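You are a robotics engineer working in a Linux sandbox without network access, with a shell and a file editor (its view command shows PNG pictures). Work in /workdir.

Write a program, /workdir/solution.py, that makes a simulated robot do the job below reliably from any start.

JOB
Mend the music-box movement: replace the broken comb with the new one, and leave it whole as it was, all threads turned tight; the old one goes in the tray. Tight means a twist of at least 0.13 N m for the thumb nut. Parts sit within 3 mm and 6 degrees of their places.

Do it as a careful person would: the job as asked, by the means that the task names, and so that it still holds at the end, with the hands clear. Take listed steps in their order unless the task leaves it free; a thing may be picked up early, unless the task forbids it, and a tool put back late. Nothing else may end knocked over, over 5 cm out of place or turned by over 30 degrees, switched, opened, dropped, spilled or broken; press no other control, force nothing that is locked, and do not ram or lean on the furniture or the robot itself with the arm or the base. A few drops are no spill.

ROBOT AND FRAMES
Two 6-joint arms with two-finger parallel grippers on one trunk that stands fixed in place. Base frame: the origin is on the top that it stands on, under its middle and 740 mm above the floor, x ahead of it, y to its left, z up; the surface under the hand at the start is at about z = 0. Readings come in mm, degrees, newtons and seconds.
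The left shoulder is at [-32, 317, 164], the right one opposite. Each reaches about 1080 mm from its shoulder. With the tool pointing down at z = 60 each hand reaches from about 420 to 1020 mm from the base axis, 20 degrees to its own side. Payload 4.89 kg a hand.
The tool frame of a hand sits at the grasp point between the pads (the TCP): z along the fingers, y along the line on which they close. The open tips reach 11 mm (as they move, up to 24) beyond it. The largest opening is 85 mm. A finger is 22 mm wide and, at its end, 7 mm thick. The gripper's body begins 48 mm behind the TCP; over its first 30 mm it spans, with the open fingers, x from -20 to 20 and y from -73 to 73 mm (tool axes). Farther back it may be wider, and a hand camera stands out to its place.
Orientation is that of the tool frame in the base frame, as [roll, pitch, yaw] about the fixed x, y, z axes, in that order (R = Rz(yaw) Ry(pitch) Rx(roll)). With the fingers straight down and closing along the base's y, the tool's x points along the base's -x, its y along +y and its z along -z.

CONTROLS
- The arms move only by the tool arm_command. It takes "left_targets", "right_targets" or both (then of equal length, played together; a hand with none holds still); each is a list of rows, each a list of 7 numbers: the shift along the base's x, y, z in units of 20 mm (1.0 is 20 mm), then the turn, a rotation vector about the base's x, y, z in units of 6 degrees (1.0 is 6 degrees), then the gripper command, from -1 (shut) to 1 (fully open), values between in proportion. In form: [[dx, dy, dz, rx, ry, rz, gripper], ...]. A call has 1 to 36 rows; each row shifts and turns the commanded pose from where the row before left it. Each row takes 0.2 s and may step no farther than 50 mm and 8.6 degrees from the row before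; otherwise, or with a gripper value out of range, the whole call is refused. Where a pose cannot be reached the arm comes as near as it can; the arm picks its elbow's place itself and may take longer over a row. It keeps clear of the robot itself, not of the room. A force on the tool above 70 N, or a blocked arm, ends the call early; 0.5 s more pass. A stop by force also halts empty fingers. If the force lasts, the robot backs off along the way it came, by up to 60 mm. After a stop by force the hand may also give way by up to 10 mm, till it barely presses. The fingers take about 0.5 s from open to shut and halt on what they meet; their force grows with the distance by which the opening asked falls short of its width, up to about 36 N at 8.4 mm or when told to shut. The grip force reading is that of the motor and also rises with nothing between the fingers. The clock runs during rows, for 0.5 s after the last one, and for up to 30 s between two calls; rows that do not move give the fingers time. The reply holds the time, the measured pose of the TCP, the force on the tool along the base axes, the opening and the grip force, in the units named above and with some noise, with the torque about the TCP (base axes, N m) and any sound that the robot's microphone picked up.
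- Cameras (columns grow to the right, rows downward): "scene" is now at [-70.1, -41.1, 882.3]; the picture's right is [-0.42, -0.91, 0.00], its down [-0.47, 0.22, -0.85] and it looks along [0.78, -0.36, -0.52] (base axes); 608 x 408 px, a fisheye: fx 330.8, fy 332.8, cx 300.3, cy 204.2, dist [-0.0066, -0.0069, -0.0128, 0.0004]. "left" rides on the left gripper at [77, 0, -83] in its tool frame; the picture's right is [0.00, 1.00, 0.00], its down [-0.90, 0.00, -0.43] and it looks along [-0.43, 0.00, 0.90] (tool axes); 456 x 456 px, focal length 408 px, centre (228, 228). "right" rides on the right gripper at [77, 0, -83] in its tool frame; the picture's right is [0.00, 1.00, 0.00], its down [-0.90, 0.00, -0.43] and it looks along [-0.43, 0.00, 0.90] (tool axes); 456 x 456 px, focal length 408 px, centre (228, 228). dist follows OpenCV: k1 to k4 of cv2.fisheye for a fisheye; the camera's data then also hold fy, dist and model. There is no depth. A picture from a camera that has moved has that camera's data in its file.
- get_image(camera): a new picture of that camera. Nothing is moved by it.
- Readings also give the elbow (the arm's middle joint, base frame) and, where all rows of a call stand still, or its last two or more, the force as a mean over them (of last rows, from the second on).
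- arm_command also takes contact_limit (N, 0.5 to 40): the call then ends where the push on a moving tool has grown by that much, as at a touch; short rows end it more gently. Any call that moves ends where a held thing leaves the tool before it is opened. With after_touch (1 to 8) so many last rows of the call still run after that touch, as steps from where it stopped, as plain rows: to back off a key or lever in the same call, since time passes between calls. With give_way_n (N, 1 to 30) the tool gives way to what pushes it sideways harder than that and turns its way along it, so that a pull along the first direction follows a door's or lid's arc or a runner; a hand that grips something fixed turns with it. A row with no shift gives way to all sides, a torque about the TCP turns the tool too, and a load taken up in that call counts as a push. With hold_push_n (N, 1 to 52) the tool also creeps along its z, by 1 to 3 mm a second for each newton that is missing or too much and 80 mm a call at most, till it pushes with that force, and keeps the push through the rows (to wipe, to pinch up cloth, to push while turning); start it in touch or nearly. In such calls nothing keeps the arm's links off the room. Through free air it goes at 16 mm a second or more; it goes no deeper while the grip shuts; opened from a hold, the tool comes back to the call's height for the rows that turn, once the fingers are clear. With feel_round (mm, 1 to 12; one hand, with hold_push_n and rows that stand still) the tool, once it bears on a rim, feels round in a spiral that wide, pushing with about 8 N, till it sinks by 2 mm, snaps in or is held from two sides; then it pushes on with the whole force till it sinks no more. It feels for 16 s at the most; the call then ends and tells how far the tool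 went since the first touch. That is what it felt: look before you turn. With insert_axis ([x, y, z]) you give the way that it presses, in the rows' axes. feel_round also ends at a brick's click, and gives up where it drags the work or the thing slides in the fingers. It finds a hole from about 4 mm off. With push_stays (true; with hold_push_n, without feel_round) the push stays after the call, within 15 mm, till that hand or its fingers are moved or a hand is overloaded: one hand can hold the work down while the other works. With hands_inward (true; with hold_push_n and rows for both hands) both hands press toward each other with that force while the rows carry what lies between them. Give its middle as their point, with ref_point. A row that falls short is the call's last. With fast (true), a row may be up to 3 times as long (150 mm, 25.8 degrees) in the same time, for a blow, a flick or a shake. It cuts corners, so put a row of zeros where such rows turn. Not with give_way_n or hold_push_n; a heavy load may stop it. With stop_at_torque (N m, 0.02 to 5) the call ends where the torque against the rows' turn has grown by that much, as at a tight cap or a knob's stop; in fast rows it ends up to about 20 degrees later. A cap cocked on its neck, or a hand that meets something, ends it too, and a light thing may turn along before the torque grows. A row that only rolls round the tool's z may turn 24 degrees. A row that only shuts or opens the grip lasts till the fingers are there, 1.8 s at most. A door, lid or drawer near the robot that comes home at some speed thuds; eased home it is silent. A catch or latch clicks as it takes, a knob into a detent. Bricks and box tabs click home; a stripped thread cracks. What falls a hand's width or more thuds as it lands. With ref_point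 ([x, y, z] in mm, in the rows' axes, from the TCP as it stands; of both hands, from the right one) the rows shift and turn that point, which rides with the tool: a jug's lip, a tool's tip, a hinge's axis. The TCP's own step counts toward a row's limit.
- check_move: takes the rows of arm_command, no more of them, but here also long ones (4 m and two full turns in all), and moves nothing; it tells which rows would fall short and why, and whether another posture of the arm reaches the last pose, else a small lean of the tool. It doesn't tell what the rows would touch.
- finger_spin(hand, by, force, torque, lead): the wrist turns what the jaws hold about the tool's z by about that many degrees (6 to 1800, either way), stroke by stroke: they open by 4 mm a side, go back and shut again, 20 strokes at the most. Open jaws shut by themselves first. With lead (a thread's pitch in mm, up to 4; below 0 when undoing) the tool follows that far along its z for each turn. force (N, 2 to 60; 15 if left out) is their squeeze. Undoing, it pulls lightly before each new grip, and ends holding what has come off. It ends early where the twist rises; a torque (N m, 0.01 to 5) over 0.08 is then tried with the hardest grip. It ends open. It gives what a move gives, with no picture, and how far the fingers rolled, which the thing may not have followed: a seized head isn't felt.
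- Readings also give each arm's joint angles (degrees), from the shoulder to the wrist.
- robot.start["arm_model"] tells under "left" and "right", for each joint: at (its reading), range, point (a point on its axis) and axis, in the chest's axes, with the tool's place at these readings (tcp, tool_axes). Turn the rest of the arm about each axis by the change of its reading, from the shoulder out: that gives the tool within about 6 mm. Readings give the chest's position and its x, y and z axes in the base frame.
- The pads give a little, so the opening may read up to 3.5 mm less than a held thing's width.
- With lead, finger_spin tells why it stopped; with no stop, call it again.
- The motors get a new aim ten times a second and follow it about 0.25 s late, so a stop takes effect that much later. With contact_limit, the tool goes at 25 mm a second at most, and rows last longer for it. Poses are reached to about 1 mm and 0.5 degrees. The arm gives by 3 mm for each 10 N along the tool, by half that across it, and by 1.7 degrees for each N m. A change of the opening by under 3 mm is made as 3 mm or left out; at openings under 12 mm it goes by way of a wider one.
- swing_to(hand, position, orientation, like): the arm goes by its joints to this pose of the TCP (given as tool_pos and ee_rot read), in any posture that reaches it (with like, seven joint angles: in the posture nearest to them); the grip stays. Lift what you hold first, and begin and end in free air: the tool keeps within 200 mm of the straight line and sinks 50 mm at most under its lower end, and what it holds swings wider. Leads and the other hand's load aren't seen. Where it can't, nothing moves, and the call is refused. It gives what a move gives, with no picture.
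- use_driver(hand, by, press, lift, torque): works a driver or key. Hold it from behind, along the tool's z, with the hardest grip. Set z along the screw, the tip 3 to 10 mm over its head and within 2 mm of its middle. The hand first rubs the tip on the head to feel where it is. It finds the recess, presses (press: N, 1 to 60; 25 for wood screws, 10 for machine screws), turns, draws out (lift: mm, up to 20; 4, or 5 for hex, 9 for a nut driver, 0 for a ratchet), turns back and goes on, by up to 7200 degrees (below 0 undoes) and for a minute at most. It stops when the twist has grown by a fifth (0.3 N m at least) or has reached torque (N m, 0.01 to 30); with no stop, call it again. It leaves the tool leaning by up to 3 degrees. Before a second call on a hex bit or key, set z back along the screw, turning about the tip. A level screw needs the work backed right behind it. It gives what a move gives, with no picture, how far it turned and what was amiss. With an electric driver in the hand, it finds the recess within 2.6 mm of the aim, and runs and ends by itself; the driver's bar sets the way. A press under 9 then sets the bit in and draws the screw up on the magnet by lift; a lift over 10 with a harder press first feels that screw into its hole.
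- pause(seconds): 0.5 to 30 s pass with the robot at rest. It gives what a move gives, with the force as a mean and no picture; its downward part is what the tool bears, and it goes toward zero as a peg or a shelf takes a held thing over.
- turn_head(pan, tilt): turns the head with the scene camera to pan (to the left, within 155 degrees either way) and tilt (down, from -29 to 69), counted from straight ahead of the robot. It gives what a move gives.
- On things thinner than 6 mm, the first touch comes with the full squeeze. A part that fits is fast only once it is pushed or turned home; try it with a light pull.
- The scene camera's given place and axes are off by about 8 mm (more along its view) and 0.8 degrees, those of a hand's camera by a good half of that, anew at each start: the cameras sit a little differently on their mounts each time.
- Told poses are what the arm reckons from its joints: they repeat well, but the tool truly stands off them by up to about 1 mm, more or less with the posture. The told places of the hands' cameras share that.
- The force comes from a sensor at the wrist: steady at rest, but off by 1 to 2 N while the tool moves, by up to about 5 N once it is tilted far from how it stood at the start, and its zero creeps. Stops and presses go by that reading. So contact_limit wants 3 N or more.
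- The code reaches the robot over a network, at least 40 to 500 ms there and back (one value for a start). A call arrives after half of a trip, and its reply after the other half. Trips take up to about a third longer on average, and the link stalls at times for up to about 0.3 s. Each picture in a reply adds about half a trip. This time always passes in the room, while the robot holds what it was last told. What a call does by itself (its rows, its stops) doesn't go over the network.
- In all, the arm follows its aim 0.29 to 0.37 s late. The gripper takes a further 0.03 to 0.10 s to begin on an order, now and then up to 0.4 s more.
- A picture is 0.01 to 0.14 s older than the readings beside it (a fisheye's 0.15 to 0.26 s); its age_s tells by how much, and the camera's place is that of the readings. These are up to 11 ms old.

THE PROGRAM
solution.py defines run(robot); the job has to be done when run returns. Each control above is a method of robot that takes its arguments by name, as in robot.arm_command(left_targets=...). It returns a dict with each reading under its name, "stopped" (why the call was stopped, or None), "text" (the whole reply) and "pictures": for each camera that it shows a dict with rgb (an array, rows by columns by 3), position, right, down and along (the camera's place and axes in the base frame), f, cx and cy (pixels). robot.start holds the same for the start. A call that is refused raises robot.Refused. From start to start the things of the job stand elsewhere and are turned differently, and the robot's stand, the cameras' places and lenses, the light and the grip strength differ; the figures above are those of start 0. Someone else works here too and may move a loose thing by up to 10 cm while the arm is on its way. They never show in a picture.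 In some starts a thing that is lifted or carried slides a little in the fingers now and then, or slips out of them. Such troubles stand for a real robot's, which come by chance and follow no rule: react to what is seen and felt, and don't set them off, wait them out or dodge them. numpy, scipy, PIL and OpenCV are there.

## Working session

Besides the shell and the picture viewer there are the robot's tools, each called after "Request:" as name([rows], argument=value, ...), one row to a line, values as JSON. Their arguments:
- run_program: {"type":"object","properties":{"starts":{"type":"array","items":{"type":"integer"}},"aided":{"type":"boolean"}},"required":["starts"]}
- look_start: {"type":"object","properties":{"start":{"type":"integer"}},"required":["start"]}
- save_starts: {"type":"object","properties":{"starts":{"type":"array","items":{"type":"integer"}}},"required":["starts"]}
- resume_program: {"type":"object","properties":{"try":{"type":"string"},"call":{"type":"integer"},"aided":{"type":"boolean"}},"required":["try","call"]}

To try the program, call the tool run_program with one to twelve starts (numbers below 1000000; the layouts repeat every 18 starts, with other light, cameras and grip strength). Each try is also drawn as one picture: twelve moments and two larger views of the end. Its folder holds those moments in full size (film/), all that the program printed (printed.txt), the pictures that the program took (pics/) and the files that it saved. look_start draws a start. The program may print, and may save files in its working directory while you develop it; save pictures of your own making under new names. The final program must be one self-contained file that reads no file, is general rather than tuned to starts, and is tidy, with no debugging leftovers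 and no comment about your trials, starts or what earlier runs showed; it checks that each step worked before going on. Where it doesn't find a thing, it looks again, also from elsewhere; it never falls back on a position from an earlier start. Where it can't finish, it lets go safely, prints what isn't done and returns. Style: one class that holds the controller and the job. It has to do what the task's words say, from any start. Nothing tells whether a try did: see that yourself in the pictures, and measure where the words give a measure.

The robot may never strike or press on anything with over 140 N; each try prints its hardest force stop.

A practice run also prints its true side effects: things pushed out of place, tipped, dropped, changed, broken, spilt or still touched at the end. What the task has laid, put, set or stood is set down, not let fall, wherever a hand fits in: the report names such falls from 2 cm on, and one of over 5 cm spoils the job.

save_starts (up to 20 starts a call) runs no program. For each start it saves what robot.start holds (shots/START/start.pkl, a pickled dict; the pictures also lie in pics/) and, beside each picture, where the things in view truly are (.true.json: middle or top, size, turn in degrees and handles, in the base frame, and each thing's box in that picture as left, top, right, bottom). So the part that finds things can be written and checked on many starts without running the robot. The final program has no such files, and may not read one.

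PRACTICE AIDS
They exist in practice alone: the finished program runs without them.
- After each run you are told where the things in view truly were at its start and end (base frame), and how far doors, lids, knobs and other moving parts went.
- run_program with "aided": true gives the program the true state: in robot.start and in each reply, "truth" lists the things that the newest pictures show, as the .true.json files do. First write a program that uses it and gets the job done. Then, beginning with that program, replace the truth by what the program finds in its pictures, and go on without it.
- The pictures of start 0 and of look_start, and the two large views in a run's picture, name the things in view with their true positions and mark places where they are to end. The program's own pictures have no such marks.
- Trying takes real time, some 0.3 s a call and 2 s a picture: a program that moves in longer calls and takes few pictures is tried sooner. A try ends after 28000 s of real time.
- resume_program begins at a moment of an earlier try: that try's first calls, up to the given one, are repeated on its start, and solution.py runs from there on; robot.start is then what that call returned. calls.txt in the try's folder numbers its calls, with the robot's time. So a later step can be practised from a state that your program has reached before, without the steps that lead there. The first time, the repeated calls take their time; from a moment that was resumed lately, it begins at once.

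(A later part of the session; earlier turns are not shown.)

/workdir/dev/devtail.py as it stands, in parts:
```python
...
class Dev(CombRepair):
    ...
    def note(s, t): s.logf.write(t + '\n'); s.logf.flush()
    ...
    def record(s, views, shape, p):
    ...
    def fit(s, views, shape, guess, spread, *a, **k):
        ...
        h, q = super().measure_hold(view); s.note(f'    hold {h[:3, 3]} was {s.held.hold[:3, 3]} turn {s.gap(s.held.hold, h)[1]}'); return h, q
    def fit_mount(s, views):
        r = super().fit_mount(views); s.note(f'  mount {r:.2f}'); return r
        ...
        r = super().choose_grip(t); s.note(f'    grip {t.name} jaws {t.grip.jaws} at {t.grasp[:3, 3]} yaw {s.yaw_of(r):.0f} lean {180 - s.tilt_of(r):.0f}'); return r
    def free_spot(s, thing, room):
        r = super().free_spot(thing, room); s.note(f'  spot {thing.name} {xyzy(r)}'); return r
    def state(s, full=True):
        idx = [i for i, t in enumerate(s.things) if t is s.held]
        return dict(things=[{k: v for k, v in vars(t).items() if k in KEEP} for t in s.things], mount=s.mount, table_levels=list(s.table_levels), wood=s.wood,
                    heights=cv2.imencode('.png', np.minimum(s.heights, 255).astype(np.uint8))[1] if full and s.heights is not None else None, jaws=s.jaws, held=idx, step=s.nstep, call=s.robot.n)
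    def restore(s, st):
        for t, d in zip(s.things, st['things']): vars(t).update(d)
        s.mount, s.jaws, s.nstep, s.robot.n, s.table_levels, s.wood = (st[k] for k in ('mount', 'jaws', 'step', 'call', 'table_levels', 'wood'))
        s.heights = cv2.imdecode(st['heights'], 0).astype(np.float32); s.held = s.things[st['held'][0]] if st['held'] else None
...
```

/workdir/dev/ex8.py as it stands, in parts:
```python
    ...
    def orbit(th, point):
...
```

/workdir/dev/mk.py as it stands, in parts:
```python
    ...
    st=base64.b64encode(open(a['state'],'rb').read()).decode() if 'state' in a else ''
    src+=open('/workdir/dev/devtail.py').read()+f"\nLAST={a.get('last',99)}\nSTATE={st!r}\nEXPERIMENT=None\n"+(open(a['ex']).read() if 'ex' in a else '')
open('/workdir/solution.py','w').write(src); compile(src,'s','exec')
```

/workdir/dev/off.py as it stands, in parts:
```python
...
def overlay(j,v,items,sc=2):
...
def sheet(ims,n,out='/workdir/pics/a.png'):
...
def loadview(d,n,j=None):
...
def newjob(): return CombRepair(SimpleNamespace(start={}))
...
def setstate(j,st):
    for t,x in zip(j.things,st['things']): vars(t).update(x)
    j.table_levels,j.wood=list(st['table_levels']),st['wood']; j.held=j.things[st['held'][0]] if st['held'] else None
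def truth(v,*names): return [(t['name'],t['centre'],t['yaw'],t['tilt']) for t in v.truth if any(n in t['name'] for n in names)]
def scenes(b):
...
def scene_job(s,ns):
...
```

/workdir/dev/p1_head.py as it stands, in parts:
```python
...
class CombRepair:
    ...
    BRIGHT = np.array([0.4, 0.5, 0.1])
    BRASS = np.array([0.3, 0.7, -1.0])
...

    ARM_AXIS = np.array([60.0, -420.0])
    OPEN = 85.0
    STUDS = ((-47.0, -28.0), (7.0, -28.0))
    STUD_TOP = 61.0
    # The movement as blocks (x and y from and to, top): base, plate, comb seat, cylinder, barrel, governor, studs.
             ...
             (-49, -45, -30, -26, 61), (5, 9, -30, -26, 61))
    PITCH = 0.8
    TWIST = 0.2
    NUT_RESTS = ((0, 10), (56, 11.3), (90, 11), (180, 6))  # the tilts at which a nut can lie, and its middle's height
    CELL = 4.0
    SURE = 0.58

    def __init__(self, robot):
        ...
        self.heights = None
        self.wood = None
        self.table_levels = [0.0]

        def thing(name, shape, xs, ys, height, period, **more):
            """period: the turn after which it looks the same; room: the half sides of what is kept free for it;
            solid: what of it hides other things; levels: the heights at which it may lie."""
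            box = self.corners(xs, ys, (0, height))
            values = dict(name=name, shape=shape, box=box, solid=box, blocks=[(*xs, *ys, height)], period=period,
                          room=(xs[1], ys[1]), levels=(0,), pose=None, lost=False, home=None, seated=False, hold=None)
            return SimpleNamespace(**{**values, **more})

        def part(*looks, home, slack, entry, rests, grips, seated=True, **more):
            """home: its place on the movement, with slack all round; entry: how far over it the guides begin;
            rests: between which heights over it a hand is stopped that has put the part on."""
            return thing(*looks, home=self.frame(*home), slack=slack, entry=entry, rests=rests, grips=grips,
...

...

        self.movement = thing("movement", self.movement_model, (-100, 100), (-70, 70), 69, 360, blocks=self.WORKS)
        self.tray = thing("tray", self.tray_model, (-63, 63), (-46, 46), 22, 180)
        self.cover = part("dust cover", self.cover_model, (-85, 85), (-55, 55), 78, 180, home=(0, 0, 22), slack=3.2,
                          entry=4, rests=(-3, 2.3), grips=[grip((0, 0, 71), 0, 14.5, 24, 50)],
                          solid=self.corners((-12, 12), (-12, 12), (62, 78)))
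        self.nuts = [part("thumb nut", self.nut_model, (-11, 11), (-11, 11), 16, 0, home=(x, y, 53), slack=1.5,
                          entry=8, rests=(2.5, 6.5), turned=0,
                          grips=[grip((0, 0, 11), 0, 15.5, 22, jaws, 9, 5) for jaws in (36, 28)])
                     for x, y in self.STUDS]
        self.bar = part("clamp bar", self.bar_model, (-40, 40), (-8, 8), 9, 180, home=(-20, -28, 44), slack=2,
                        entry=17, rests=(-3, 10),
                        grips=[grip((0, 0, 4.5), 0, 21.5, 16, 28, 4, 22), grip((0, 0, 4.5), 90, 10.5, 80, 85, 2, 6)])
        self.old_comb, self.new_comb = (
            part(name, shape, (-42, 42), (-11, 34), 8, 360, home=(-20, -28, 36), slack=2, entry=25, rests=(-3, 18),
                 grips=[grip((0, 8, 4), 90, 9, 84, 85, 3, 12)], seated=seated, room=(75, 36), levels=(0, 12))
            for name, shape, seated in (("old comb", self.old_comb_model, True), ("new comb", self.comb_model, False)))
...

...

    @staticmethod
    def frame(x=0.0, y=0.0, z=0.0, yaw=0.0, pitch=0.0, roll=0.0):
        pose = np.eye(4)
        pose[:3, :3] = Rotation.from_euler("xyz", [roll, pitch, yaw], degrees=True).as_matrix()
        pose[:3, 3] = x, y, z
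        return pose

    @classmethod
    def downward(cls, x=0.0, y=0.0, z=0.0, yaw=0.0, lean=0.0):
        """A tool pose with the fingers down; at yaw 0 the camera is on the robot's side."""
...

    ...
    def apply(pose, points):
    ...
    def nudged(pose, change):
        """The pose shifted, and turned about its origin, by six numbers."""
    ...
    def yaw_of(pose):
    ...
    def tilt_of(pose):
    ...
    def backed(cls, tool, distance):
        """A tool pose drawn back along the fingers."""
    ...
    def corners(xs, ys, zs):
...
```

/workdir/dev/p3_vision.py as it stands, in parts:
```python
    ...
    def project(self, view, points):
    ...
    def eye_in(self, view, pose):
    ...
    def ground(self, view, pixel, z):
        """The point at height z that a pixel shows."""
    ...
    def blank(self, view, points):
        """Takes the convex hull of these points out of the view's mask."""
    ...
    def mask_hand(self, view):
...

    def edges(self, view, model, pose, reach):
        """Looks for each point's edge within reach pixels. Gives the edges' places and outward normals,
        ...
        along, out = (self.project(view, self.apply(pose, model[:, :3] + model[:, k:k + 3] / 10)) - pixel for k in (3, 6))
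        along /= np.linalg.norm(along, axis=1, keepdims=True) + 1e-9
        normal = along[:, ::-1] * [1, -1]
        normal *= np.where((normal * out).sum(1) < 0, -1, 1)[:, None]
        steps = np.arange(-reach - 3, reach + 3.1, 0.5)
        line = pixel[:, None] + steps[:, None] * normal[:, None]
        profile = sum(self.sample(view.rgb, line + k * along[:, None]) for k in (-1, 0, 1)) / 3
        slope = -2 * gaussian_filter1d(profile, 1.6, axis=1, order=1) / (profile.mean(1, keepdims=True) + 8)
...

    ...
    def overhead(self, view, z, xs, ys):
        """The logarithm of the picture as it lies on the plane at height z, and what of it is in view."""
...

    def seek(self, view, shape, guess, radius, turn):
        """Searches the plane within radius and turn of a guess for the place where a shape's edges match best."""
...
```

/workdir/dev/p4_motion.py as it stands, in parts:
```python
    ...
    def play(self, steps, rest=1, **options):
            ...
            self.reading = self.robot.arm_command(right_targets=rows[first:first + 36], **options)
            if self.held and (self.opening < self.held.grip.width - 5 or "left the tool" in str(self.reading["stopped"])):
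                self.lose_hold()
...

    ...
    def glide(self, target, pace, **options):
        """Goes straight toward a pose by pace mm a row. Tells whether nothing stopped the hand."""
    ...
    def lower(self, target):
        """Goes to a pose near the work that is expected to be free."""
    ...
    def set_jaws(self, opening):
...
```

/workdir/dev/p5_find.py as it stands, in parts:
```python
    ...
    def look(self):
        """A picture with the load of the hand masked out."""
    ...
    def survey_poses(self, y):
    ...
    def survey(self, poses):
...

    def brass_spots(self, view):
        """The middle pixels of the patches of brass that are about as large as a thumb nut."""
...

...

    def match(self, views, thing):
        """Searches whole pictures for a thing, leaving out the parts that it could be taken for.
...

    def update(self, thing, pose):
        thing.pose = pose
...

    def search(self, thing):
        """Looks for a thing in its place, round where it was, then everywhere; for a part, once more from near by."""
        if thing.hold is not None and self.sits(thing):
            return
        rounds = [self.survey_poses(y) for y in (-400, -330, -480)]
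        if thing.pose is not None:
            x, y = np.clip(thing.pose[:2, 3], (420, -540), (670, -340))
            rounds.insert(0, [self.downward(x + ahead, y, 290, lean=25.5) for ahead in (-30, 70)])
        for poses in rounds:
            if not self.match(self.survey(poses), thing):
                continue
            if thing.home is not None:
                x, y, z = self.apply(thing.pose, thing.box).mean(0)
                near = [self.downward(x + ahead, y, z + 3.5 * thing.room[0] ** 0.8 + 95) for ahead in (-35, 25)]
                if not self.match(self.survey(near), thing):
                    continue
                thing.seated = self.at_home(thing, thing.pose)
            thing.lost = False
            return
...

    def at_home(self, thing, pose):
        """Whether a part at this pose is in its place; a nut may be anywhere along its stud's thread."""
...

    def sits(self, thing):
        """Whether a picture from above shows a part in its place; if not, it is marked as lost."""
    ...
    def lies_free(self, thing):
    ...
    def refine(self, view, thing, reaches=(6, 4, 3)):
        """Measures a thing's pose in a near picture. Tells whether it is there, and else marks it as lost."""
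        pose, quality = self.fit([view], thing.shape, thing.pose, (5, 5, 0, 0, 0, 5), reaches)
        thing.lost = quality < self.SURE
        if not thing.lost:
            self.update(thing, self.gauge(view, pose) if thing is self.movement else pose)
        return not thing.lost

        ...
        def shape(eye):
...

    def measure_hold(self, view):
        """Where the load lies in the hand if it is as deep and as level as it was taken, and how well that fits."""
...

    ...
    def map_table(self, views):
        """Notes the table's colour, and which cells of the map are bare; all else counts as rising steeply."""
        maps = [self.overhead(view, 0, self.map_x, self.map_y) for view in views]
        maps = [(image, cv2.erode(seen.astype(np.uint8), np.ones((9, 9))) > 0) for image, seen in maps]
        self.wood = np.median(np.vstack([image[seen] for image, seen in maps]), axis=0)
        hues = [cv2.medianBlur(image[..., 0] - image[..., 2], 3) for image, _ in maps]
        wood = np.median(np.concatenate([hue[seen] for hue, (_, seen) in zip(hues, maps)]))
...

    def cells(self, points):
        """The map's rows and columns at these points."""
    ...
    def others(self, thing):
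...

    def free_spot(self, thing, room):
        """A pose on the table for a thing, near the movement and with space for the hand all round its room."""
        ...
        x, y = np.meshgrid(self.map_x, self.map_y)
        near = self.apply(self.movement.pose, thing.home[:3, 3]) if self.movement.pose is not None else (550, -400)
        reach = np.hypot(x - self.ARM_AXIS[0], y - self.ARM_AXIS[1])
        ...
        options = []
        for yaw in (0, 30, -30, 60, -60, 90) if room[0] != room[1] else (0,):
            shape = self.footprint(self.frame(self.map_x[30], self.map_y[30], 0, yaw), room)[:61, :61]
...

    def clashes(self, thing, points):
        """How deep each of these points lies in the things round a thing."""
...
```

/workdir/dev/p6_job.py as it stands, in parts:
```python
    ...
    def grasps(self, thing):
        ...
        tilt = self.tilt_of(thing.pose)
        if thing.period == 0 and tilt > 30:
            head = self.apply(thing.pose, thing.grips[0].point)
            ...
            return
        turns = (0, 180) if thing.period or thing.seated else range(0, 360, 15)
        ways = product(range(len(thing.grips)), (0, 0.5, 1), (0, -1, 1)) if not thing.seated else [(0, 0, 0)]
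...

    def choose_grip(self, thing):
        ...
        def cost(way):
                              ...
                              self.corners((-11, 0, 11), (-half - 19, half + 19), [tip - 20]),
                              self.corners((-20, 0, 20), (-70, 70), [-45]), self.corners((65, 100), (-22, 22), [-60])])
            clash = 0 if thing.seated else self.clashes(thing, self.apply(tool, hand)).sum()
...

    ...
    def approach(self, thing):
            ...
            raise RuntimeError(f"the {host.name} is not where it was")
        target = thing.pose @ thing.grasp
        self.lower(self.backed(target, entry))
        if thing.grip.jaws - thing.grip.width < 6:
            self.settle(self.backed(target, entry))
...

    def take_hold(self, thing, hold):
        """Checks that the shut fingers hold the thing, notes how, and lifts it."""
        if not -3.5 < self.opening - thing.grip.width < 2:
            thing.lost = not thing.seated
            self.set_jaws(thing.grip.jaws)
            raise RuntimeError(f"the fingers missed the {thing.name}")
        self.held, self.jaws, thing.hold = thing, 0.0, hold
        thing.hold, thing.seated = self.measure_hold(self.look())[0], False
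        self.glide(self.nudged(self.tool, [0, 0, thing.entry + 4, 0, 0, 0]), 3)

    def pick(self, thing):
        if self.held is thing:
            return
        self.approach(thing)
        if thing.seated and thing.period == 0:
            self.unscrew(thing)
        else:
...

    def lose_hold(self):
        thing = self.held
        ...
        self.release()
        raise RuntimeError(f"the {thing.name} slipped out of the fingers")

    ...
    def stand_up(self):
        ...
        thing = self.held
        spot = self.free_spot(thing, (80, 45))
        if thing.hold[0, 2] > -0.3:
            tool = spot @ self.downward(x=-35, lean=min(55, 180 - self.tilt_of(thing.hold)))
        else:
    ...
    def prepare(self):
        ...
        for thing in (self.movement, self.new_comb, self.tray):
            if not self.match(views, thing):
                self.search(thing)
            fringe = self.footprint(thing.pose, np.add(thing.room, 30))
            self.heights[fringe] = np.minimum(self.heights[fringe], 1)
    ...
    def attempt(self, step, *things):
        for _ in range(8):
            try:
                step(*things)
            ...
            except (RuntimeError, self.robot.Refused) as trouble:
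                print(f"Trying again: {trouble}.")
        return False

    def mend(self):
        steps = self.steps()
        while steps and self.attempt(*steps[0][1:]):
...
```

```bash
cd /workdir/dev && mkdir -p old3b && cp p?_*.py devtail.py old3b/ && python3 - <<'EOF'
import re
def sub(f, a, b, n=1):
    s=open(f).read(); assert s.count(a)>=1, (f,a); 
    if n==1: assert s.count(a)==1,(f,a,s.count(a))
    open(f,'w').write(s.replace(a,b))
def between(f,a,b,new):
    s=open(f).read(); i=s.index(a); k=s.index(b,i); open(f,'w').write(s[:i]+new+s[k:])
# ---- head
f='p1_head.py'
sub(f,"    NUT_RESTS = ((0, 10), (56, 11.3), (90, 11), (180, 6))  # the tilts at which a nut can lie, and its middle's height\n","    PERCHES = (22, 33, 44, 55)  # the heights at which a part that fell onto the movement is looked for\n")
sub(f,"        self.wood = None\n","")
between(f,'        def thing(name','        def part(','''        def thing(name, shape, xs, ys, height, period, **more):
            """period: the turn after which it looks the same; room: the half sides of what is kept free for it;
            solid: what of it hides other things; levels: the heights at which it may lie;
            tilts: pitch and roll of other attitudes that it may fall into."""
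            box = self.corners(xs, ys, (0, height))
            values = dict(name=name, shape=shape, hull=box, solid=box, blocks=[(*xs, *ys, height)], period=period,
                          room=(xs[1], ys[1]), levels=(0,), tilts=(), pose=None, lost=False, home=None, seated=False,
                          hold=None)
            return SimpleNamespace(**{**values, **more})

''')
sub(f,"solid=self.corners((-12, 12), (-12, 12), (62, 78)))","solid=self.corners((-12, 12), (-12, 12), (62, 78)), tilts=((12, 0), (0, 20)))")
sub(f,"        self.nuts = [part(","        rims = np.vstack([self.ring(radius, z) for radius, z in ((7, 0), (11, 6), (11, 16))])\n        self.nuts = [part(")
sub(f,"entry=8, rests=(2.5, 6.5), turned=0,\n","entry=8, rests=(2.5, 6.5), turned=0, hull=rims, tilts=((56, 0), (90, 0), (140, 0), (180, 0)),\n")
sub(f,"entry=17, rests=(-3, 10),\n","entry=17, rests=(-3, 10), tilts=((18, 0), (0, 45), (0, 90)),\n")
sub(f,"room=(75, 36), levels=(0, 12))","room=(75, 36), levels=(0, 12),\n                 tilts=((15, 0), (-15, 0), (0, 28), (0, -28)))")
sub(f,'''    @staticmethod
    def tip_reach''','''    @staticmethod
    def ring(radius, z):
        angle = np.radians(np.arange(0, 360, 15))
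        return np.stack([radius * np.cos(angle), radius * np.sin(angle), z + 0 * angle], 1)

    @staticmethod
    def tip_reach''')
# ---- vision
between('p3_vision.py','    def seek(','    def fit_mount','''    def cast(self, view, points, z):
        """Where these points are seen on the plane at height z."""
        eye = (view.tool @ self.mount)[:3, 3]
        return (eye + (points - eye) * (z - eye[2]) / (points[:, 2:] - eye[2]))[:, :2]

    def contrasts(self, view, z, xs, ys, colours):
        """For each colour contrast, the field of its edges on the plane at height z; strong ones count alike."""
        image, seen = self.overhead(view, z, xs, ys)
        seen = cv2.erode(seen.astype(np.uint8), np.ones((3, 3)))
        image = cv2.GaussianBlur(image, (0, 0), 1.0)
        slopes = np.stack([cv2.Sobel(image, cv2.CV_32F, *order) / -8 for order in ((1, 0), (0, 1))], 2)
        fields = [slopes @ colour.astype(np.float32) for colour in colours]
        return [field * seen[..., None] / (np.linalg.norm(field, axis=2, keepdims=True) + 0.04) for field in fields]

    def seek(self, views, shape, poses, radius):
        """Slides a shape's edges over the pictures, by up to radius from each of these poses at one place.
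        Gives for each how well they match at best, and where."""
        models = [[shape(self.eye_in(view, pose)) for view in views] for pose in poses]
        points = np.vstack([self.apply(pose, model[0][:, :3]) for pose, model in zip(poses, models)])
        middle = points.mean(0)
        size = np.linalg.norm(points - middle, axis=1).max()
        cell = max(1, size / 30, radius / 200)
        half = int(1.2 * size / cell) + 2
        ticks = np.arange(-half - int(radius / cell), half + int(radius / cell) + 1) * cell
        colours = np.unique(models[0][0][:, 9:12], axis=0)
        fields = [self.contrasts(view, middle[2], middle[0] + ticks, middle[1] + ticks, colours) for view in views]
        results = []
        for pose, per_view in zip(poses, models):
            score = 0
            for view, model, per_colour in zip(views, per_view, fields):
                place, along, out = (self.cast(view, self.apply(pose, model[:, :3] + step), middle[2])
                                     for step in (0, model[:, 3:6] / 10, model[:, 6:9] / 10))
                normal = self.normals(along - place, out - place)
                column, row = np.clip(((place - middle[:2]) / cell).round().astype(int).T + half, 0, 2 * half)
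                for colour, field in zip(colours, per_colour):
                    kernel = np.zeros((2 * half + 1, 2 * half + 1, 2), np.float32)
                    np.add.at(kernel, (row, column), normal * (model[:, 9:12] == colour).all(1, keepdims=True))
                    score = score + cv2.matchTemplate(field, kernel, cv2.TM_CCORR) / len(model)
            row, column = np.unravel_index(score.argmax(), score.shape)
            results.append((score.max(), self.nudged(pose, [ticks[half + column], ticks[half + row], 0, 0, 0, 0])))
        return results

''')
sub('p3_vision.py','''        along /= np.linalg.norm(along, axis=1, keepdims=True) + 1e-9
        normal = along[:, ::-1] * [1, -1]
        normal *= np.where((normal * out).sum(1) < 0, -1, 1)[:, None]
''','''        normal = self.normals(along, out)
''')
sub('p3_vision.py',"line + k * along[:, None]) for k","line + normal[:, None, ::-1] * [k, -k]) for k")
sub('p3_vision.py','''    def edges(self''','''    @staticmethod
    def normals(along, out):
        """The unit vectors in a plane that are square to along and on the side of out."""
        normal = along[:, ::-1] * [1, -1] / (np.linalg.norm(along, axis=1, keepdims=True) + 1e-9)
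        return normal * np.where((normal * out).sum(1) < 0, -1, 1)[:, None]

    def edges(self''')
# ---- motion
sub('p4_motion.py','self.opening < self.held.grip.width - 5 or','self.opening < self.EMPTY or')
sub(f,"    OPEN = 85.0\n","    OPEN = 85.0\n    EMPTY = 6.0\n")
# ---- find
f='p5_find.py'
between(f,'    def brass_spots','    def update','''    def orbit(self, thing, point):
        """Pictures of a place from three sides, taken nearer to the movement where something stands in the way."""
        inward = (self.movement.pose[:2, 3] if self.movement.pose is not None else self.FRONT) - point[:2]
        centres = [np.r_[point[:2] + share * inward, 140 + 3.5 * thing.room[0] ** 0.8] for share in np.arange(0, 1, 0.1)]
        centre = next((c for c in centres if not self.clashes(thing, c + self.ring(125, 20)).any()), centres[-1])
        return self.survey(self.frame(*centre, yaw) @ self.downward(x=-18) for yaw in (-100, 0, 100))

    def attitudes(self, thing, point, level):
        """The ways in which a thing may lie at a place: flat and, if it has been handled, askew."""
        for pitch, roll in [(0, 0), *thing.tilts * (thing.hold is not None)]:
            for yaw in range(0, 360 if pitch % 180 or roll else max(thing.period, 1), 5 if thing.period else 24):
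                pose = self.frame(0, 0, 0, yaw, pitch, roll)
                hull = self.apply(pose, thing.hull)
                pose[:3, 3] = *(point[:2] - hull.mean(0)[:2]), self.table_z + level - hull[:, 2].min()
                yield pose

    def match(self, views, thing, point=None):
        """Searches pictures for a thing: together round a point, or else each one all over the table.
        Gives the poses found with their qualities, best first."""
        for view, other in product(views, self.others(thing)):
            if other.home is not None and (not other.seated or other.period == thing.period == 0):
                self.blank(view, self.apply(other.pose, other.solid))
        if point is None:
            areas = [([view], self.ground(view, view.centre, 0), 0.6 * (view.tool @ self.mount)[2, 3]) for view in views]
        else:
            areas = [(views, point, 105)]
        perches = self.PERCHES if point is not None and thing.hold is not None else ()
        found = []
        for (group, centre, radius), level in product(areas, thing.levels + perches):
            seeds = self.seek(group, thing.shape, list(self.attitudes(thing, centre, level)), radius)
            for _, guess in sorted(seeds, key=lambda seed: -seed[0])[:4]:
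                if level in thing.levels:
                    found.append(self.fit(views, thing.shape, guess, (5, 5, 0, 0, 0, 15), (8, 5, 3)))
                if perches:
                    pose, quality = self.fit(views, thing.shape, guess, (4, 4, 6, 12, 12, 12), (12, 8, 5, 4, 3))
                    found.append((pose, quality - 0.08))
        return sorted(found, key=lambda item: -item[1])

    def middle(self, thing, pose):
        return self.apply(pose, thing.hull).mean(0)

    def leads(self, thing):
        """The places at which to look for a thing: where it was, what looks like it from far, and the movement."""
        if thing.pose is not None:
            yield self.middle(thing, thing.pose)
        for y, x in ((-400, -20), (-330, 50), (-480, -60)):
            found = [self.middle(thing, pose) for pose, _ in self.match(self.survey(self.survey_poses(y)), thing)]
            yield found[0]
            if thing.hold is not None:
                yield self.apply(self.movement.pose, (x, 10, 0))
            yield next((point for point in found if np.linalg.norm(point - found[0]) > 60), found[0])

''')
between(f,'    def search(','    def at_home','''    def search(self, thing):
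        """Looks for a thing in its place, then follows each lead till it is seen clearly from right above."""
        if thing.hold is not None and self.sits(thing):
            return
        self.jaws = self.jaws if self.held else self.OPEN
        for point in self.leads(thing):
            for _ in range(2):
                pose, quality = self.match(self.orbit(thing, point), thing, point)[0]
                aside, point = self.middle(thing, pose) - point, self.middle(thing, pose)
                if quality < self.LIKELY / 2 or np.hypot(*aside[:2]) < 30:
                    break
            if quality > self.LIKELY:
                self.update(thing, pose)
                thing.seated, thing.lost = thing.home is not None and self.at_home(thing, pose), False
                return
        raise RuntimeError(f"the {thing.name} is not to be seen")

''')
sub('p1_head.py',"    SURE = 0.58\n","    SURE, LIKELY = 0.58, 0.42\n")
sub('p1_head.py',"    OPEN = 85.0\n","    FRONT = np.array([550.0, -400.0])\n    OPEN = 85.0\n")
sub(f,"else (550, -400)","else self.FRONT")
sub(f,'''        """Notes the table's colour, and which cells of the map are bare; all else counts as rising steeply."""''','''        """Notes which cells of the map are bare table; all else counts as rising steeply."""''')
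sub(f,"        self.wood = np.median(np.vstack([image[seen] for image, seen in maps]), axis=0)\n","")
sub(f,'''        """Measures a thing's pose in a near picture. Tells whether it is there, and else marks it as lost."""
''','''        """Measures a thing's pose in a near picture. Tells whether it is there, and else marks it as lost.
        Of a part that lies askew, one picture tells less than is known."""
        if not self.lies_free(thing):
            return True
''')
sub(f,'def free_spot(self, thing, room):','def free_spot(self, thing, room, yaws=(0, 30, -30, 60, -60, 90)):')
sub(f,'for yaw in (0, 30, -30, 60, -60, 90) if room[0]','for yaw in yaws if room[0]')
# ---- job
f='p6_job.py'
sub(f,'.box','.hull',0)
between(f,'        if thing.period == 0 and tilt > 30:','        turns = (0, 180)','''        if thing.period == 0 and tilt > 30 and self.middle(thing, thing.pose)[2] < 18:
            head = self.apply(thing.pose, thing.grips[0].point)
            toward = np.degrees(np.arctan2(thing.pose[1, 2], thing.pose[0, 2]))
            for bearing, grip, higher in product((toward,) if tilt < 150 else range(0, 360, 30), thing.grips, (0, 2, 4)):
                leaning = self.downward(*head, bearing + 180, -np.clip(tilt - 55, 0, 25))
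                yield abs(bearing - 180) / 360 + higher, grip, leaning @ self.frame(3, 0, -20.5 - higher)
                yield 8 + higher, grip, self.backed(self.downward(*head, bearing), 19 + higher)
            return
''')
sub(f,'''self.corners((65, 100), (-22, 22), [-60])])''','''self.corners((65, 100), (-22, 22), [-60]),
                              self.ring(50, -130)[::4], self.ring(50, -200)[::4]])''')
sub(f,'''        target = thing.pose @ thing.grasp
        self.lower(self.backed(target, entry))
''','''        target, thing.lost = thing.pose @ thing.grasp, not (thing.seated or self.lies_free(thing))
        self.lower(self.backed(target, entry))
''')
between(f,'    def take_hold','    def pick','''    def take_hold(self, thing, hold):
        """Checks that the shut fingers hold the thing, notes how, and lifts it.
        A part that lay askew may be caught at any width, and has to come away lightly."""
        askew, start = thing.lost, self.tool
        if not (self.opening > self.EMPTY if askew else -3.5 < self.opening - thing.grip.width < 2):
            thing.lost = not thing.seated
            self.set_jaws(thing.grip.jaws)
            raise RuntimeError(f"the fingers missed the {thing.name}")
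        self.held, self.jaws, thing.hold = thing, 0.0, hold
        thing.hold, thing.seated, thing.lost = self.measure_hold(self.look())[0], False, False
        lifted = self.nudged(start, [0, 0, thing.entry + 4, 0, 0, 0])
        if not self.glide(lifted, 3, **({"contact_limit": 4.5} if askew else {})):
            self.glide(start, 3)
            self.lose_hold("is caught fast")

''')
sub(f,'''    def lose_hold(self):''','''    def lose_hold(self, how="slipped out of the fingers"):''')
sub(f,'''f"the {thing.name} slipped out of the fingers"''','''f"the {thing.name} {how}"''')
between(f,'        spot = self.free_spot(thing, (80, 45))','            tool = spot @','''        spot = self.free_spot(thing, np.maximum(thing.room, (45, 55)) + (35, 0), (0, -30, -60))
        if thing.hold[0, 2] > -0.3 or thing is self.bar:
''')
sub(f,'''            if not self.match(views, thing):
                self.search(thing)
''','''            pose, quality = self.match(views, thing)[0]
            if quality > self.SURE:
                self.update(thing, pose)
            else:
                self.search(thing)
''')
sub(f,'for _ in range(8):\n            try','for _ in range(12):\n            try')
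# ---- dev tail
f='devtail.py'
between(f,'    def match(s','    def measure_hold','''    def match(s, views, thing, point=None):
        s.quiet, s.best, t = 1, 0, time.process_time()
        try: r = super().match(views, thing, point)
        finally: s.quiet = 0
        p, q = r[0]; s.note(f'    match {[v.n for v in views]} {thing.name} at {point} q {q:.2f} ({time.process_time() - t:.0f}s) mid {s.middle(thing, p)} yaw {s.yaw_of(p):.0f} tilt {s.tilt_of(p):.0f}'
            + ' TRUE ' + str([(x['centre'], x['tilt']) for x in s.truth or [] if x['name'].split()[-1] == thing.name.split()[-1] and ('broken' in x['name']) == ('old' in thing.name)]))
        s.record(views, thing.shape, p)
        return r
''')
sub(f,', wood=s.wood,',',')
sub(f,", s.table_levels, s.wood = (st[k] for k in ('mount', 'jaws', 'step', 'call', 'table_levels', 'wood'))",", s.table_levels = (st[k] for k in ('mount', 'jaws', 'step', 'call', 'table_levels'))")
sub(f,"def free_spot(s, thing, room):\n        r = super().free_spot(thing, room)","def free_spot(s, thing, *a):\n        r = super().free_spot(thing, *a)")
sub('off.py',"j.table_levels,j.wood=list(st['table_levels']),st['wood']","j.table_levels=list(st['table_levels'])")
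EOF
cat > t28.py <<'EOF'
from off import *
# match on the scenes of batch 017: t28.py kind part
kind=sys.argv[1]; part=int(sys.argv[2])
for s in [s for s in scenes('017')][part::2]:
    ns=getattr(s,kind)
    if not ns: continue
    j,V,th=scene_job(s,ns); t=time.time(); T=np.array(s.truth['centre'] if s.truth else [0,0,0.])
    pt=None if kind=='far' else j.apply(V[1].tool,[-18,0,0])
    R=j.match(V,th,pt); E=[np.linalg.norm(j.middle(th,p)-T) for p,_ in R]
    good=[i for i,e in enumerate(E) if e<(20 if kind=='far' else 7)]; bad=[i for i,e in enumerate(E) if e>=(20 if kind=='far' else 12)]
    print(s.d[9:],s.k,s.truth and (round(T[2]),s.truth['tilt']),'' if pt is None else f'off {np.hypot(*(T-pt)[:2]):.0f}',f'good#{good[0]} q{R[good[0]][1]:.2f} err {E[good[0]]:.1f} tilt {j.tilt_of(R[good[0]][0]):.0f}' if good else 'none',f'| bad {R[bad[0]][1]:.2f} z{j.middle(th,R[bad[0]][0])[2]:.0f}' if bad else '',f'{time.time()-t:.0f}s',flush=True)
EOF
export OMP_NUM_THREADS=1; (python3 t28.py orbit 0 > /tmp/a0 2>&1 & python3 t28.py orbit 1 > /tmp/a1 2>&1; wait); cat /tmp/a0 /tmp/a1
```

```text
0 0 (57, 143) off 27 good#0 q0.66 err 1.8 tilt 145 | bad 0.41 z45 9s
0 2 None off 774 none | bad 0.40 z56 10s
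10 0 (8, 180) off 114 good#0 q0.62 err 2.7 tilt 174 | bad 0.39 z47 10s
10 2 (53, 7) off 19 good#0 q0.76 err 2.3 tilt 6 | bad 0.41 z42 9s
10 4 None off 709 none | bad 0.34 z51 9s
12 1 (11, 90) off 127 none | bad 0.37 z66 9s
12 3 None off 745 none | bad 0.34 z66 9s
13 1 (8, 180) off 56 good#0 q0.68 err 0.7 tilt 180 | bad 0.39 z48 10s
13 3 (61, 180) off 1 good#0 q0.63 err 4.2 tilt 11 | bad 0.32 z37 9s
3 0 (10, 52) off 56 good#0 q0.63 err 2.1 tilt 56 | bad 0.34 z44 9s
3 2 (55, 90) off 24 good#0 q0.54 err 0.9 tilt 89 | bad 0.33 z45 9s
3 4 (11, 90) off 113 good#0 q0.63 err 2.6 tilt 93 | bad 0.29 z43 9s
4 1 (11, 90) off 82 good#0 q0.77 err 1.0 tilt 90 | bad 0.36 z55 9s
4 3 None off 756 none | bad 0.31 z63 9s
5 1 (54, 47) off 24 good#0 q0.67 err 0.9 tilt 49 | bad 0.40 z10 8s
5 3 (52, 180) off 10 good#0 q0.59 err 1.8 tilt 175 | bad 0.43 z64 9s
7 0 (10, 47) off 95 good#0 q0.82 err 0.6 tilt 47 | bad 0.36 z66 9s
7 2 (52, 0) off 32 good#0 q0.73 err 1.1 tilt 1 | bad 0.38 z33 10s
7 4 None off 714 none | bad 0.35 z65 10s
8 1 (11, 90) off 88 good#0 q0.78 err 1.7 tilt 93 | bad 0.39 z41 9s
8 3 None off 714 none | bad 0.32 z14 9s
0 1 (54, 47) off 16 good#0 q0.67 err 3.0 tilt 46 | bad 0.37 z68 9s
1 0 None off 657 none | bad 0.42 z68 10s
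10 1 (8, 180) off 126 none | bad 0.32 z17 10s
10 3 (55, 90) off 20 good#0 q0.56 err 2.7 tilt 91 | bad 0.41 z9 9s
12 0 (55, 90) off 12 none | bad 0.40 z12 9s
12 2 (11, 90) off 176 none | bad 0.36 z45 9s
13 0 (38, 93) off 19 good#0 q0.40 err 2.1 tilt 68 | bad 0.35 z54 9s
13 2 (61, 180) off 3 good#0 q0.60 err 3.9 tilt 14 | bad 0.37 z46 9s
13 4 (11, 90) off 154 none | bad 0.36 z24 9s
3 1 (52, 180) off 40 good#0 q0.64 err 1.4 tilt 176 | bad 0.25 z68 10s
3 3 (54, 48) off 25 good#0 q0.59 err 2.1 tilt 54 | bad 0.35 z29 9s
4 0 (33, 160) off 30 good#0 q0.75 err 1.2 tilt 166 | bad 0.42 z8 9s
4 2 (55, 90) off 9 good#0 q0.65 err 1.5 tilt 87 | bad 0.48 z11 9s
5 0 (8, 180) off 103 good#0 q0.61 err 0.3 tilt 175 | bad 0.32 z53 9s
5 2 (56, 150) off 35 good#0 q0.64 err 0.5 tilt 153 | bad 0.43 z5 9s
5 4 (55, 90) off 21 good#0 q0.58 err 1.0 tilt 87 | bad 0.42 z12 9s
7 1 (8, 0) off 84 good#0 q0.95 err 1.0 tilt 0 | bad 0.40 z63 9s
7 3 (64, 90) off 16 good#0 q0.52 err 1.8 tilt 89 | bad 0.42 z50 9s
8 0 (61, 0) off 0 good#0 q0.71 err 0.4 tilt 2 | bad 0.33 z46 9s
8 2 (55, 90) off 14 good#0 q0.69 err 1.6 tilt 93 | bad 0.34 z14 9s
```

```bash
cd /workdir/dev && cat > t29.py <<'EOF'
from off import *
ims=[]
for key in sys.argv[1:]:
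    d,k=key.split('.'); s=[s for s in scenes('017') if s.d==f'017_start{d}' and s.k==int(k)][0]
    j,V,th=scene_job(s,s.orbit); T=np.array(s.truth['centre']); R=j.match(V,th,j.apply(V[1].tool,[-18,0,0]))
    print(key,s.truth,[(np.round(j.apply(np.linalg.inv(j.movement.pose),j.middle(th,p))).tolist(),round(j.tilt_of(p)),round(q,2)) for p,q in R[:5]], j.apply(np.linalg.inv(j.movement.pose),T))
    for v in V:
        im=overlay(j,v,[(th.shape,R[0][0])],2.5); c=(j.project(v,T)+.5)*2.5; ims.append(cv2.getRectSubPix(im,(330,260),tuple(float(x) for x in c)))
sheet(ims,3)
EOF
python3 t29.py 12.0 13.0 4.2
```

```text
12.0 {'name': 'thumb nut', 'centre': [626.0, -363.0, 55.0], 'size': [22.0, 22.0, 16.0], 'yaw': 50.0, 'tilt': 90, 'foot_top_z': [41.0, 69.0]} [([-35.0, -12.0, 12.0], 75, np.float64(0.4)), ([-53.0, -8.0, 44.0], 90, np.float64(0.4)), ([-33.0, -11.0, 11.0], 100, np.float64(0.34)), ([-35.0, -12.0, 10.0], 56, np.float64(0.32)), ([-39.0, -27.0, 54.0], 86, np.float64(0.32))] [-55.65  -7.42  54.6 ]
13.0 {'name': 'thumb nut', 'centre': [608.0, -438.0, 38.0], 'size': [22.0, 22.0, 16.0], 'yaw': 126.0, 'tilt': 93, 'foot_top_z': [24.0, 52.0]} [([-77.0, -39.0, 37.0], 68, np.float64(0.4)), ([-78.0, -38.0, 40.0], 63, np.float64(0.39)), ([-78.0, -42.0, 39.0], 86, np.float64(0.38)), ([-78.0, -38.0, 40.0], 62, np.float64(0.37)), ([-36.0, -27.0, 54.0], 90, np.float64(0.35))] [-76.27 -39.85  38.3 ]
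4.2 {'name': 'thumb nut', 'centre': [640.0, -384.0, 55.0], 'size': [22.0, 22.0, 16.0], 'yaw': -80.0, 'tilt': 90, 'foot_top_z': [40.0, 70.0]} [([-43.0, -7.0, 56.0], 87, np.float64(0.65)), ([-43.0, -7.0, 56.0], 92, np.float64(0.62)), ([-8.0, -11.0, 11.0], 90, np.float64(0.48)), ([-41.0, -5.0, 55.0], 79, np.float64(0.48)), ([-8.0, -11.0, 11.0], 98, np.float64(0.39))] [-41.88  -7.77  54.74]
```

View /workdir/pics/a.png

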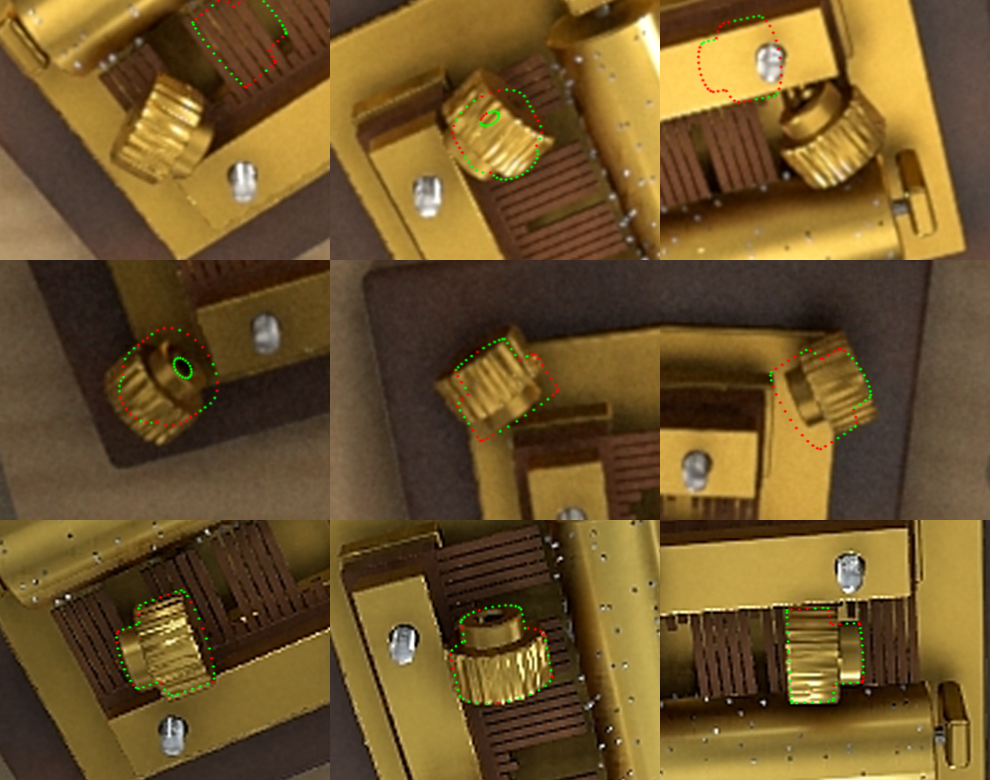

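```bash
cd /workdir/dev && cat > ed.py <<'EOF'
def sub(f, a, b, n=1):
    s=open(f).read(); assert s.count(a)>=1, (f,a)
    if n==1: assert s.count(a)==1,(f,a,s.count(a))
    open(f,'w').write(s.replace(a,b))
def between(f,a,b,new):
    s=open(f).read(); i=s.index(a); k=s.index(b,i) if b else len(s); open(f,'w').write(s[:i]+new+s[k:])
EOF
python3 - <<'EOF'
from ed import *
f='p5_find.py'
between(f,'    def clashes',None,'''    def tops(self, thing, points):
        """The height at each of these points of the known things round a thing."""
        tops = np.zeros(len(points))
        for other in self.others(thing):
            x, y, _ = self.apply(np.linalg.inv(other.pose), points).T
            for x0, x1, y0, y1, top in other.blocks:
                inside = (x > x0 - 1.5) & (x < x1 + 1.5) & (y > y0 - 1.5) & (y < y1 + 1.5)
                tops[inside] = np.maximum(tops[inside], other.pose[2, 3] + top)
        return tops

    def clashes(self, thing, points):
        """How deep each of these points lies in what stands round a thing."""
        mapped = cv2.dilate(self.heights, np.ones((2, 2)))[self.cells(points)]
        return np.clip(np.maximum(mapped, self.tops(thing, points)) - points[:, 2] - 0.5, 0, 10)

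''')
sub(f,'''        return sorted(found, key=lambda item: -item[1])
''','''        middles = np.array([self.middle(thing, pose) for pose, _ in found])
        buried = (self.tops(thing, middles) > middles[:, 2] + 8) & (thing.hold is not None)
        return sorted(((pose, quality * (not bad)) for (pose, quality), bad in zip(found, buried)), key=lambda item: -item[1])
''')
sub('p1_head.py','(-46, 46), 22, 180)','(-46, 46), 22, 180, blocks=self.WALLS)')
sub('p1_head.py','    PITCH = 0.8\n','    WALLS = ((-63, -58, -46, 46, 22), (58, 63, -46, 46, 22), (-63, 63, -46, -41, 22), (-63, 63, 41, 46, 22))  # the tray\n    PITCH = 0.8\n')
EOF
export OMP_NUM_THREADS=1; for k in far near; do (python3 t28.py $k 0 > /tmp/a0 2>&1 & python3 t28.py $k 1 > /tmp/a1 2>&1; wait); cat /tmp/a0 /tmp/a1 | grep -v '([3-9][0-9],' | sed 's/ err / e/; s/ tilt / t/; s/good//' | paste - -; echo; done
```

```text
0 2 None  none | bad 0.00 z10 3s	10 0 (8, 180)  #0 q0.84 e1.8 t0  3s
10 4 None  none | bad 0.00 z9 3s	12 1 (11, 90)  #0 q0.54 e3.0 t56  3s
12 3 None  none | bad 0.00 z10 3s	13 1 (8, 180)  #0 q0.93 e2.4 t180  3s
3 0 (10, 52)  #0 q0.54 e2.6 t56  3s	3 4 (11, 90)  #0 q0.42 e1.8 t56  3s
4 1 (11, 90)  #0 q0.49 e2.5 t56  3s	4 3 None  none | bad 0.00 z10 3s
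7 0 (10, 47)  #0 q0.89 e1.2 t56  3s	7 4 None  none | bad 0.00 z10 3s
8 1 (11, 90)  #0 q0.85 e1.1 t90  3s	8 3 None  none | bad 0.00 z10 3s
1 0 None  none | bad 0.00 z10 3s	10 1 (8, 180)  #0 q0.86 e1.7 t0  3s
12 2 (11, 90)  #0 q0.45 e3.1 t56 | bad 0.00 z10 3s	13 4 (11, 90)  #0 q0.85 e2.4 t90  3s
5 0 (8, 180)  #0 q0.89 e0.6 t0  3s	7 1 (8, 0)  #0 q0.99 e1.1 t0  3s

10 0 (8, 180) off 7 #0 q0.76 e1.1 t180 | bad 0.29 z25 9s	12 1 (11, 90) off 7 #0 q0.79 e1.2 t90 | bad 0.31 z48 9s
13 1 (8, 180) off 4 #0 q0.58 e0.9 t180 | bad 0.36 z27 9s	3 0 (10, 52) off 4 #0 q0.62 e1.9 t53 | bad 0.29 z53 8s
3 4 (11, 90) off 6 #0 q0.60 e2.1 t90 | bad 0.27 z75 8s	4 1 (11, 90) off 11 #0 q0.61 e1.2 t90 | bad 0.31 z59 8s
7 0 (10, 47) off 7 #0 q0.62 e0.7 t49 | bad 0.30 z42 8s	8 1 (11, 90) off 10 #0 q0.71 e0.7 t90 | bad 0.29 z37 9s
10 1 (8, 180) off 4 #0 q0.68 e0.8 t180 | bad 0.25 z38 9s	12 2 (11, 90) off 5 #0 q0.69 e0.5 t90 | bad 0.26 z29 9s
13 4 (11, 90) off 4 #0 q0.65 e2.2 t89 | bad 0.20 z51 9s	5 0 (8, 180) off 5 #0 q0.67 e1.3 t180 | bad 0.29 z49 9s
7 1 (8, 0) off 4 #0 q0.88 e1.0 t0 | bad 0.29 z62 8s	
```

```bash
cd /workdir/dev && cat > t30.py <<'EOF'
from off import *
for s in scenes('017'):
    if not s.near or s.truth['centre'][2]>15 or s.truth['tilt'] not in (0,180): continue
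    j,V,th=scene_job(s,s.near); R=j.match(V,th,j.apply(V[1].tool,[-18,0,0]))
    up=[(q,p) for p,q in R if j.tilt_of(p)<30]; dn=[(q,p) for p,q in R if j.tilt_of(p)>150]
    print(s.d[9:],s.k,s.truth['tilt'],'up',[(round(q,2),round(j.middle(th,p)[2],1)) for q,p in up[:2]],'down',[(round(q,2),round(j.middle(th,p)[2],1)) for q,p in dn[:2]],flush=True)
EOF
cat > t14.py <<'EOF'
from off import *
# prepare() offline on the saved survey views
for d in sorted(x.split('/')[-1] for x in glob.glob('../runs/01[45]_start*'))[int(sys.argv[1])::2]:
    j=newjob(); V=[loadview(d,n,j)[1] for n in range(1,8)]; t=time.time(); s=d
    views=V[:3]
    for v in views: j.mask_hand(v)
    j.map_table(views)
    T={t['name']:t for v in V[::-1] for t in (v.truth or [])}
    for th,nm,dy in ((j.movement,'music box movement',0),(j.new_comb,'new comb',11.5),(j.tray,'tray',0)):
        Q=j.match(views,th); tr=T.get(nm); j.update(th,Q[0][0])
        E=[(np.hypot(*(j.apply(p,[0,dy,0])[:2]-tr['centre'][:2])),abs((j.yaw_of(p)-tr['yaw']+th.period/2)%th.period-th.period/2),q) for p,q in Q] if tr else [(99,99,q) for p,q in Q]
        good=[e for e in E if e[0]<8 and e[1]<8]; bad=[e for e in E if not(e[0]<8 and e[1]<8)]
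        s+=f' | n{len(good)} good {max([e[2] for e in good],default=0):.2f} bad {max([e[2] for e in bad],default=0):.2f} z{th.pose[2,3]:.0f}'
    print(s,f'{time.time()-t:.0f}s',flush=True)
EOF
export OMP_NUM_THREADS=1; python3 t30.py | sed 's/np.float64//g'; (python3 t14.py 0 > /tmp/a0 2>&1 & python3 t14.py 1 > /tmp/a1 2>&1; wait); cat /tmp/a0 /tmp/a1
```

```text
10 0 180 up [((0.48), (4.3)), ((0.21), (6.9))] down [((0.76), (8.2)), ((0.62), (6.5))]
10 1 180 up [((0.42), (4.7)), ((0.27), (6.9))] down [((0.68), (8.2)), ((0.6), (7.0))]
13 1 180 up [((0.43), (3.9)), ((0.22), (7.0))] down [((0.58), (8.4)), ((0.47), (6.2))]
5 0 180 up [((0.45), (5.6)), ((0.27), (7.9))] down [((0.67), (9.2)), ((0.58), (7.7))]
7 1 0 up [((0.88), (7.0)), ((0.82), (6.9))] down []
014_start11 | n10 good 0.97 bad 0.86 z0 | n10 good 0.93 bad 0.71 z12 | n8 good 0.69 bad 0.20 z0 22s
014_start15 | n5 good 0.78 bad 0.65 z0 | n8 good 1.00 bad 0.84 z12 | n4 good 0.99 bad 0.39 z0 23s
014_start2 | n5 good 0.84 bad 0.74 z0 | n12 good 1.00 bad 0.78 z12 | n8 good 0.99 bad 0.32 z0 21s
014_start21 | n4 good 0.86 bad 0.69 z0 | n12 good 1.00 bad 0.73 z12 | n4 good 0.99 bad 0.30 z0 23s
014_start4 | n9 good 0.80 bad 0.72 z0 | n12 good 1.00 bad 0.86 z12 | n8 good 0.99 bad 0.39 z0 22s
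014_start6 | n4 good 0.65 bad 0.58 z0 | n8 good 0.92 bad 0.72 z12 | n4 good 0.99 bad 0.15 z0 22s
015_start14 | n4 good 0.81 bad 0.74 z0 | n8 good 1.00 bad 0.83 z12 | n4 good 0.99 bad 0.46 z0 21s
015_start16 | n8 good 0.74 bad 0.65 z0 | n12 good 1.00 bad 0.84 z12 | n8 good 0.99 bad 0.19 z0 20s
015_start21 | n4 good 0.86 bad 0.68 z0 | n12 good 1.00 bad 0.73 z12 | n4 good 0.99 bad 0.30 z0 22s
015_start23 | n6 good 0.88 bad 0.81 z0 | n12 good 0.96 bad 0.80 z12 | n4 good 0.69 bad 0.29 z0 21s
015_start25 | n6 good 0.91 bad 0.85 z0 | n12 good 1.00 bad 0.78 z12 | n8 good 0.69 bad 0.26 z0 21s
015_start27 | n5 good 0.74 bad 0.65 z0 | n12 good 0.97 bad 0.73 z12 | n8 good 0.98 bad 0.24 z0 20s
014_start14 | n4 good 0.80 bad 0.74 z0 | n10 good 1.00 bad 0.82 z12 | n4 good 0.99 bad 0.44 z0 23s
014_start16 | n7 good 0.72 bad 0.63 z0 | n12 good 1.00 bad 0.84 z12 | n8 good 0.99 bad 0.19 z0 23s
014_start20 | n5 good 0.81 bad 0.68 z0 | n12 good 0.90 bad 0.67 z12 | n8 good 0.91 bad 0.37 z0 21s
014_start3 | n4 good 0.79 bad 0.70 z0 | n11 good 0.99 bad 0.74 z12 | n4 good 0.66 bad 0.34 z0 22s
014_start5 | n6 good 0.84 bad 0.69 z0 | n12 good 0.93 bad 0.78 z12 | n4 good 0.99 bad 0.23 z0 21s
014_start8 | n4 good 0.74 bad 0.59 z0 | n6 good 0.97 bad 0.81 z12 | n8 good 0.99 bad 0.34 z0 22s
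015_start15 | n5 good 0.80 bad 0.66 z0 | n8 good 1.00 bad 0.90 z12 | n4 good 0.99 bad 0.41 z0 21s
015_start2 | n5 good 0.84 bad 0.74 z0 | n12 good 1.00 bad 0.81 z12 | n8 good 0.99 bad 0.34 z0 19s
015_start22 | n8 good 0.80 bad 0.72 z0 | n12 good 0.99 bad 0.71 z12 | n8 good 0.66 bad 0.29 z0 22s
015_start24 | n4 good 0.89 bad 0.78 z0 | n8 good 0.99 bad 0.73 z12 | n4 good 0.99 bad 0.24 z0 21s
015_start26 | n4 good 0.79 bad 0.64 z0 | n8 good 0.74 bad 0.53 z12 | n8 good 0.99 bad 0.35 z0 21s
015_start3 | n4 good 0.79 bad 0.70 z0 | n11 good 0.99 bad 0.74 z12 | n4 good 0.60 bad 0.34 z0 19s
```

```bash
cd /workdir/dev && python3 - <<'EOF'
from ed import *
sub('p1_head.py','0.58, 0.42','0.58, 0.45')
sub('p5_find.py','raise RuntimeError(f"the {thing.name} is not to be seen")','raise LookupError(f"the {thing.name} is not to be seen")')
sub('p5_find.py','quality < self.LIKELY / 2 or','quality < 0.3 or')
sub('p6_job.py','''                print(f"Trying again: {trouble}.")
''','''                print(f"Trying again: {trouble}.")
            except LookupError as trouble:
                print(f"Giving up: {trouble}.")
                break
''')
EOF
cat t25.py; python3 t25.py 015_start3:30 015_start3:31 015_start21:10 015_start23:36 015_start26:38 015_start26:39
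```

```text
from off import *
ims=[]
for spec in sys.argv[1:]:
    d,ns=spec.split(':')
    for n in ns.split(','):
        j,v=loadview(d,int(n)); setstate(j,v.state); th=j.steps()[v.state['step']][2]; nm={'old comb':'broken comb'}.get(th.name,th.name)
        known=[j.apply(t.pose,t.box).mean(0) for t in j.things if t.name==th.name and t is not th]
        T=[t for t in v.truth if t['name']==nm and all(np.linalg.norm(k-t['centre'])>8 for k in known)]
        if not T: print(spec,n,'no truth'); continue
        c=j.project(v,np.array(T[0]['centre'],float)); dist=np.linalg.norm((v.tool@j.mount)[:3,3]-T[0]['centre'])
        h=max(45,th.room[0]*1.5)*v.f/dist; sc=200/h
        im=cv2.resize(v.rgb[:,:,::-1].astype(np.uint8),None,fx=sc,fy=sc,interpolation=cv2.INTER_CUBIC)
        im=cv2.getRectSubPix(im,(400,400),tuple(float(x) for x in (c+.5)*sc)); cv2.putText(im,f"{d} v{n} tilt {T[0]['tilt']} d{dist:.0f}",(3,14),0,.45,(255,255,255)); ims.append(im)
sheet(ims,4)
```

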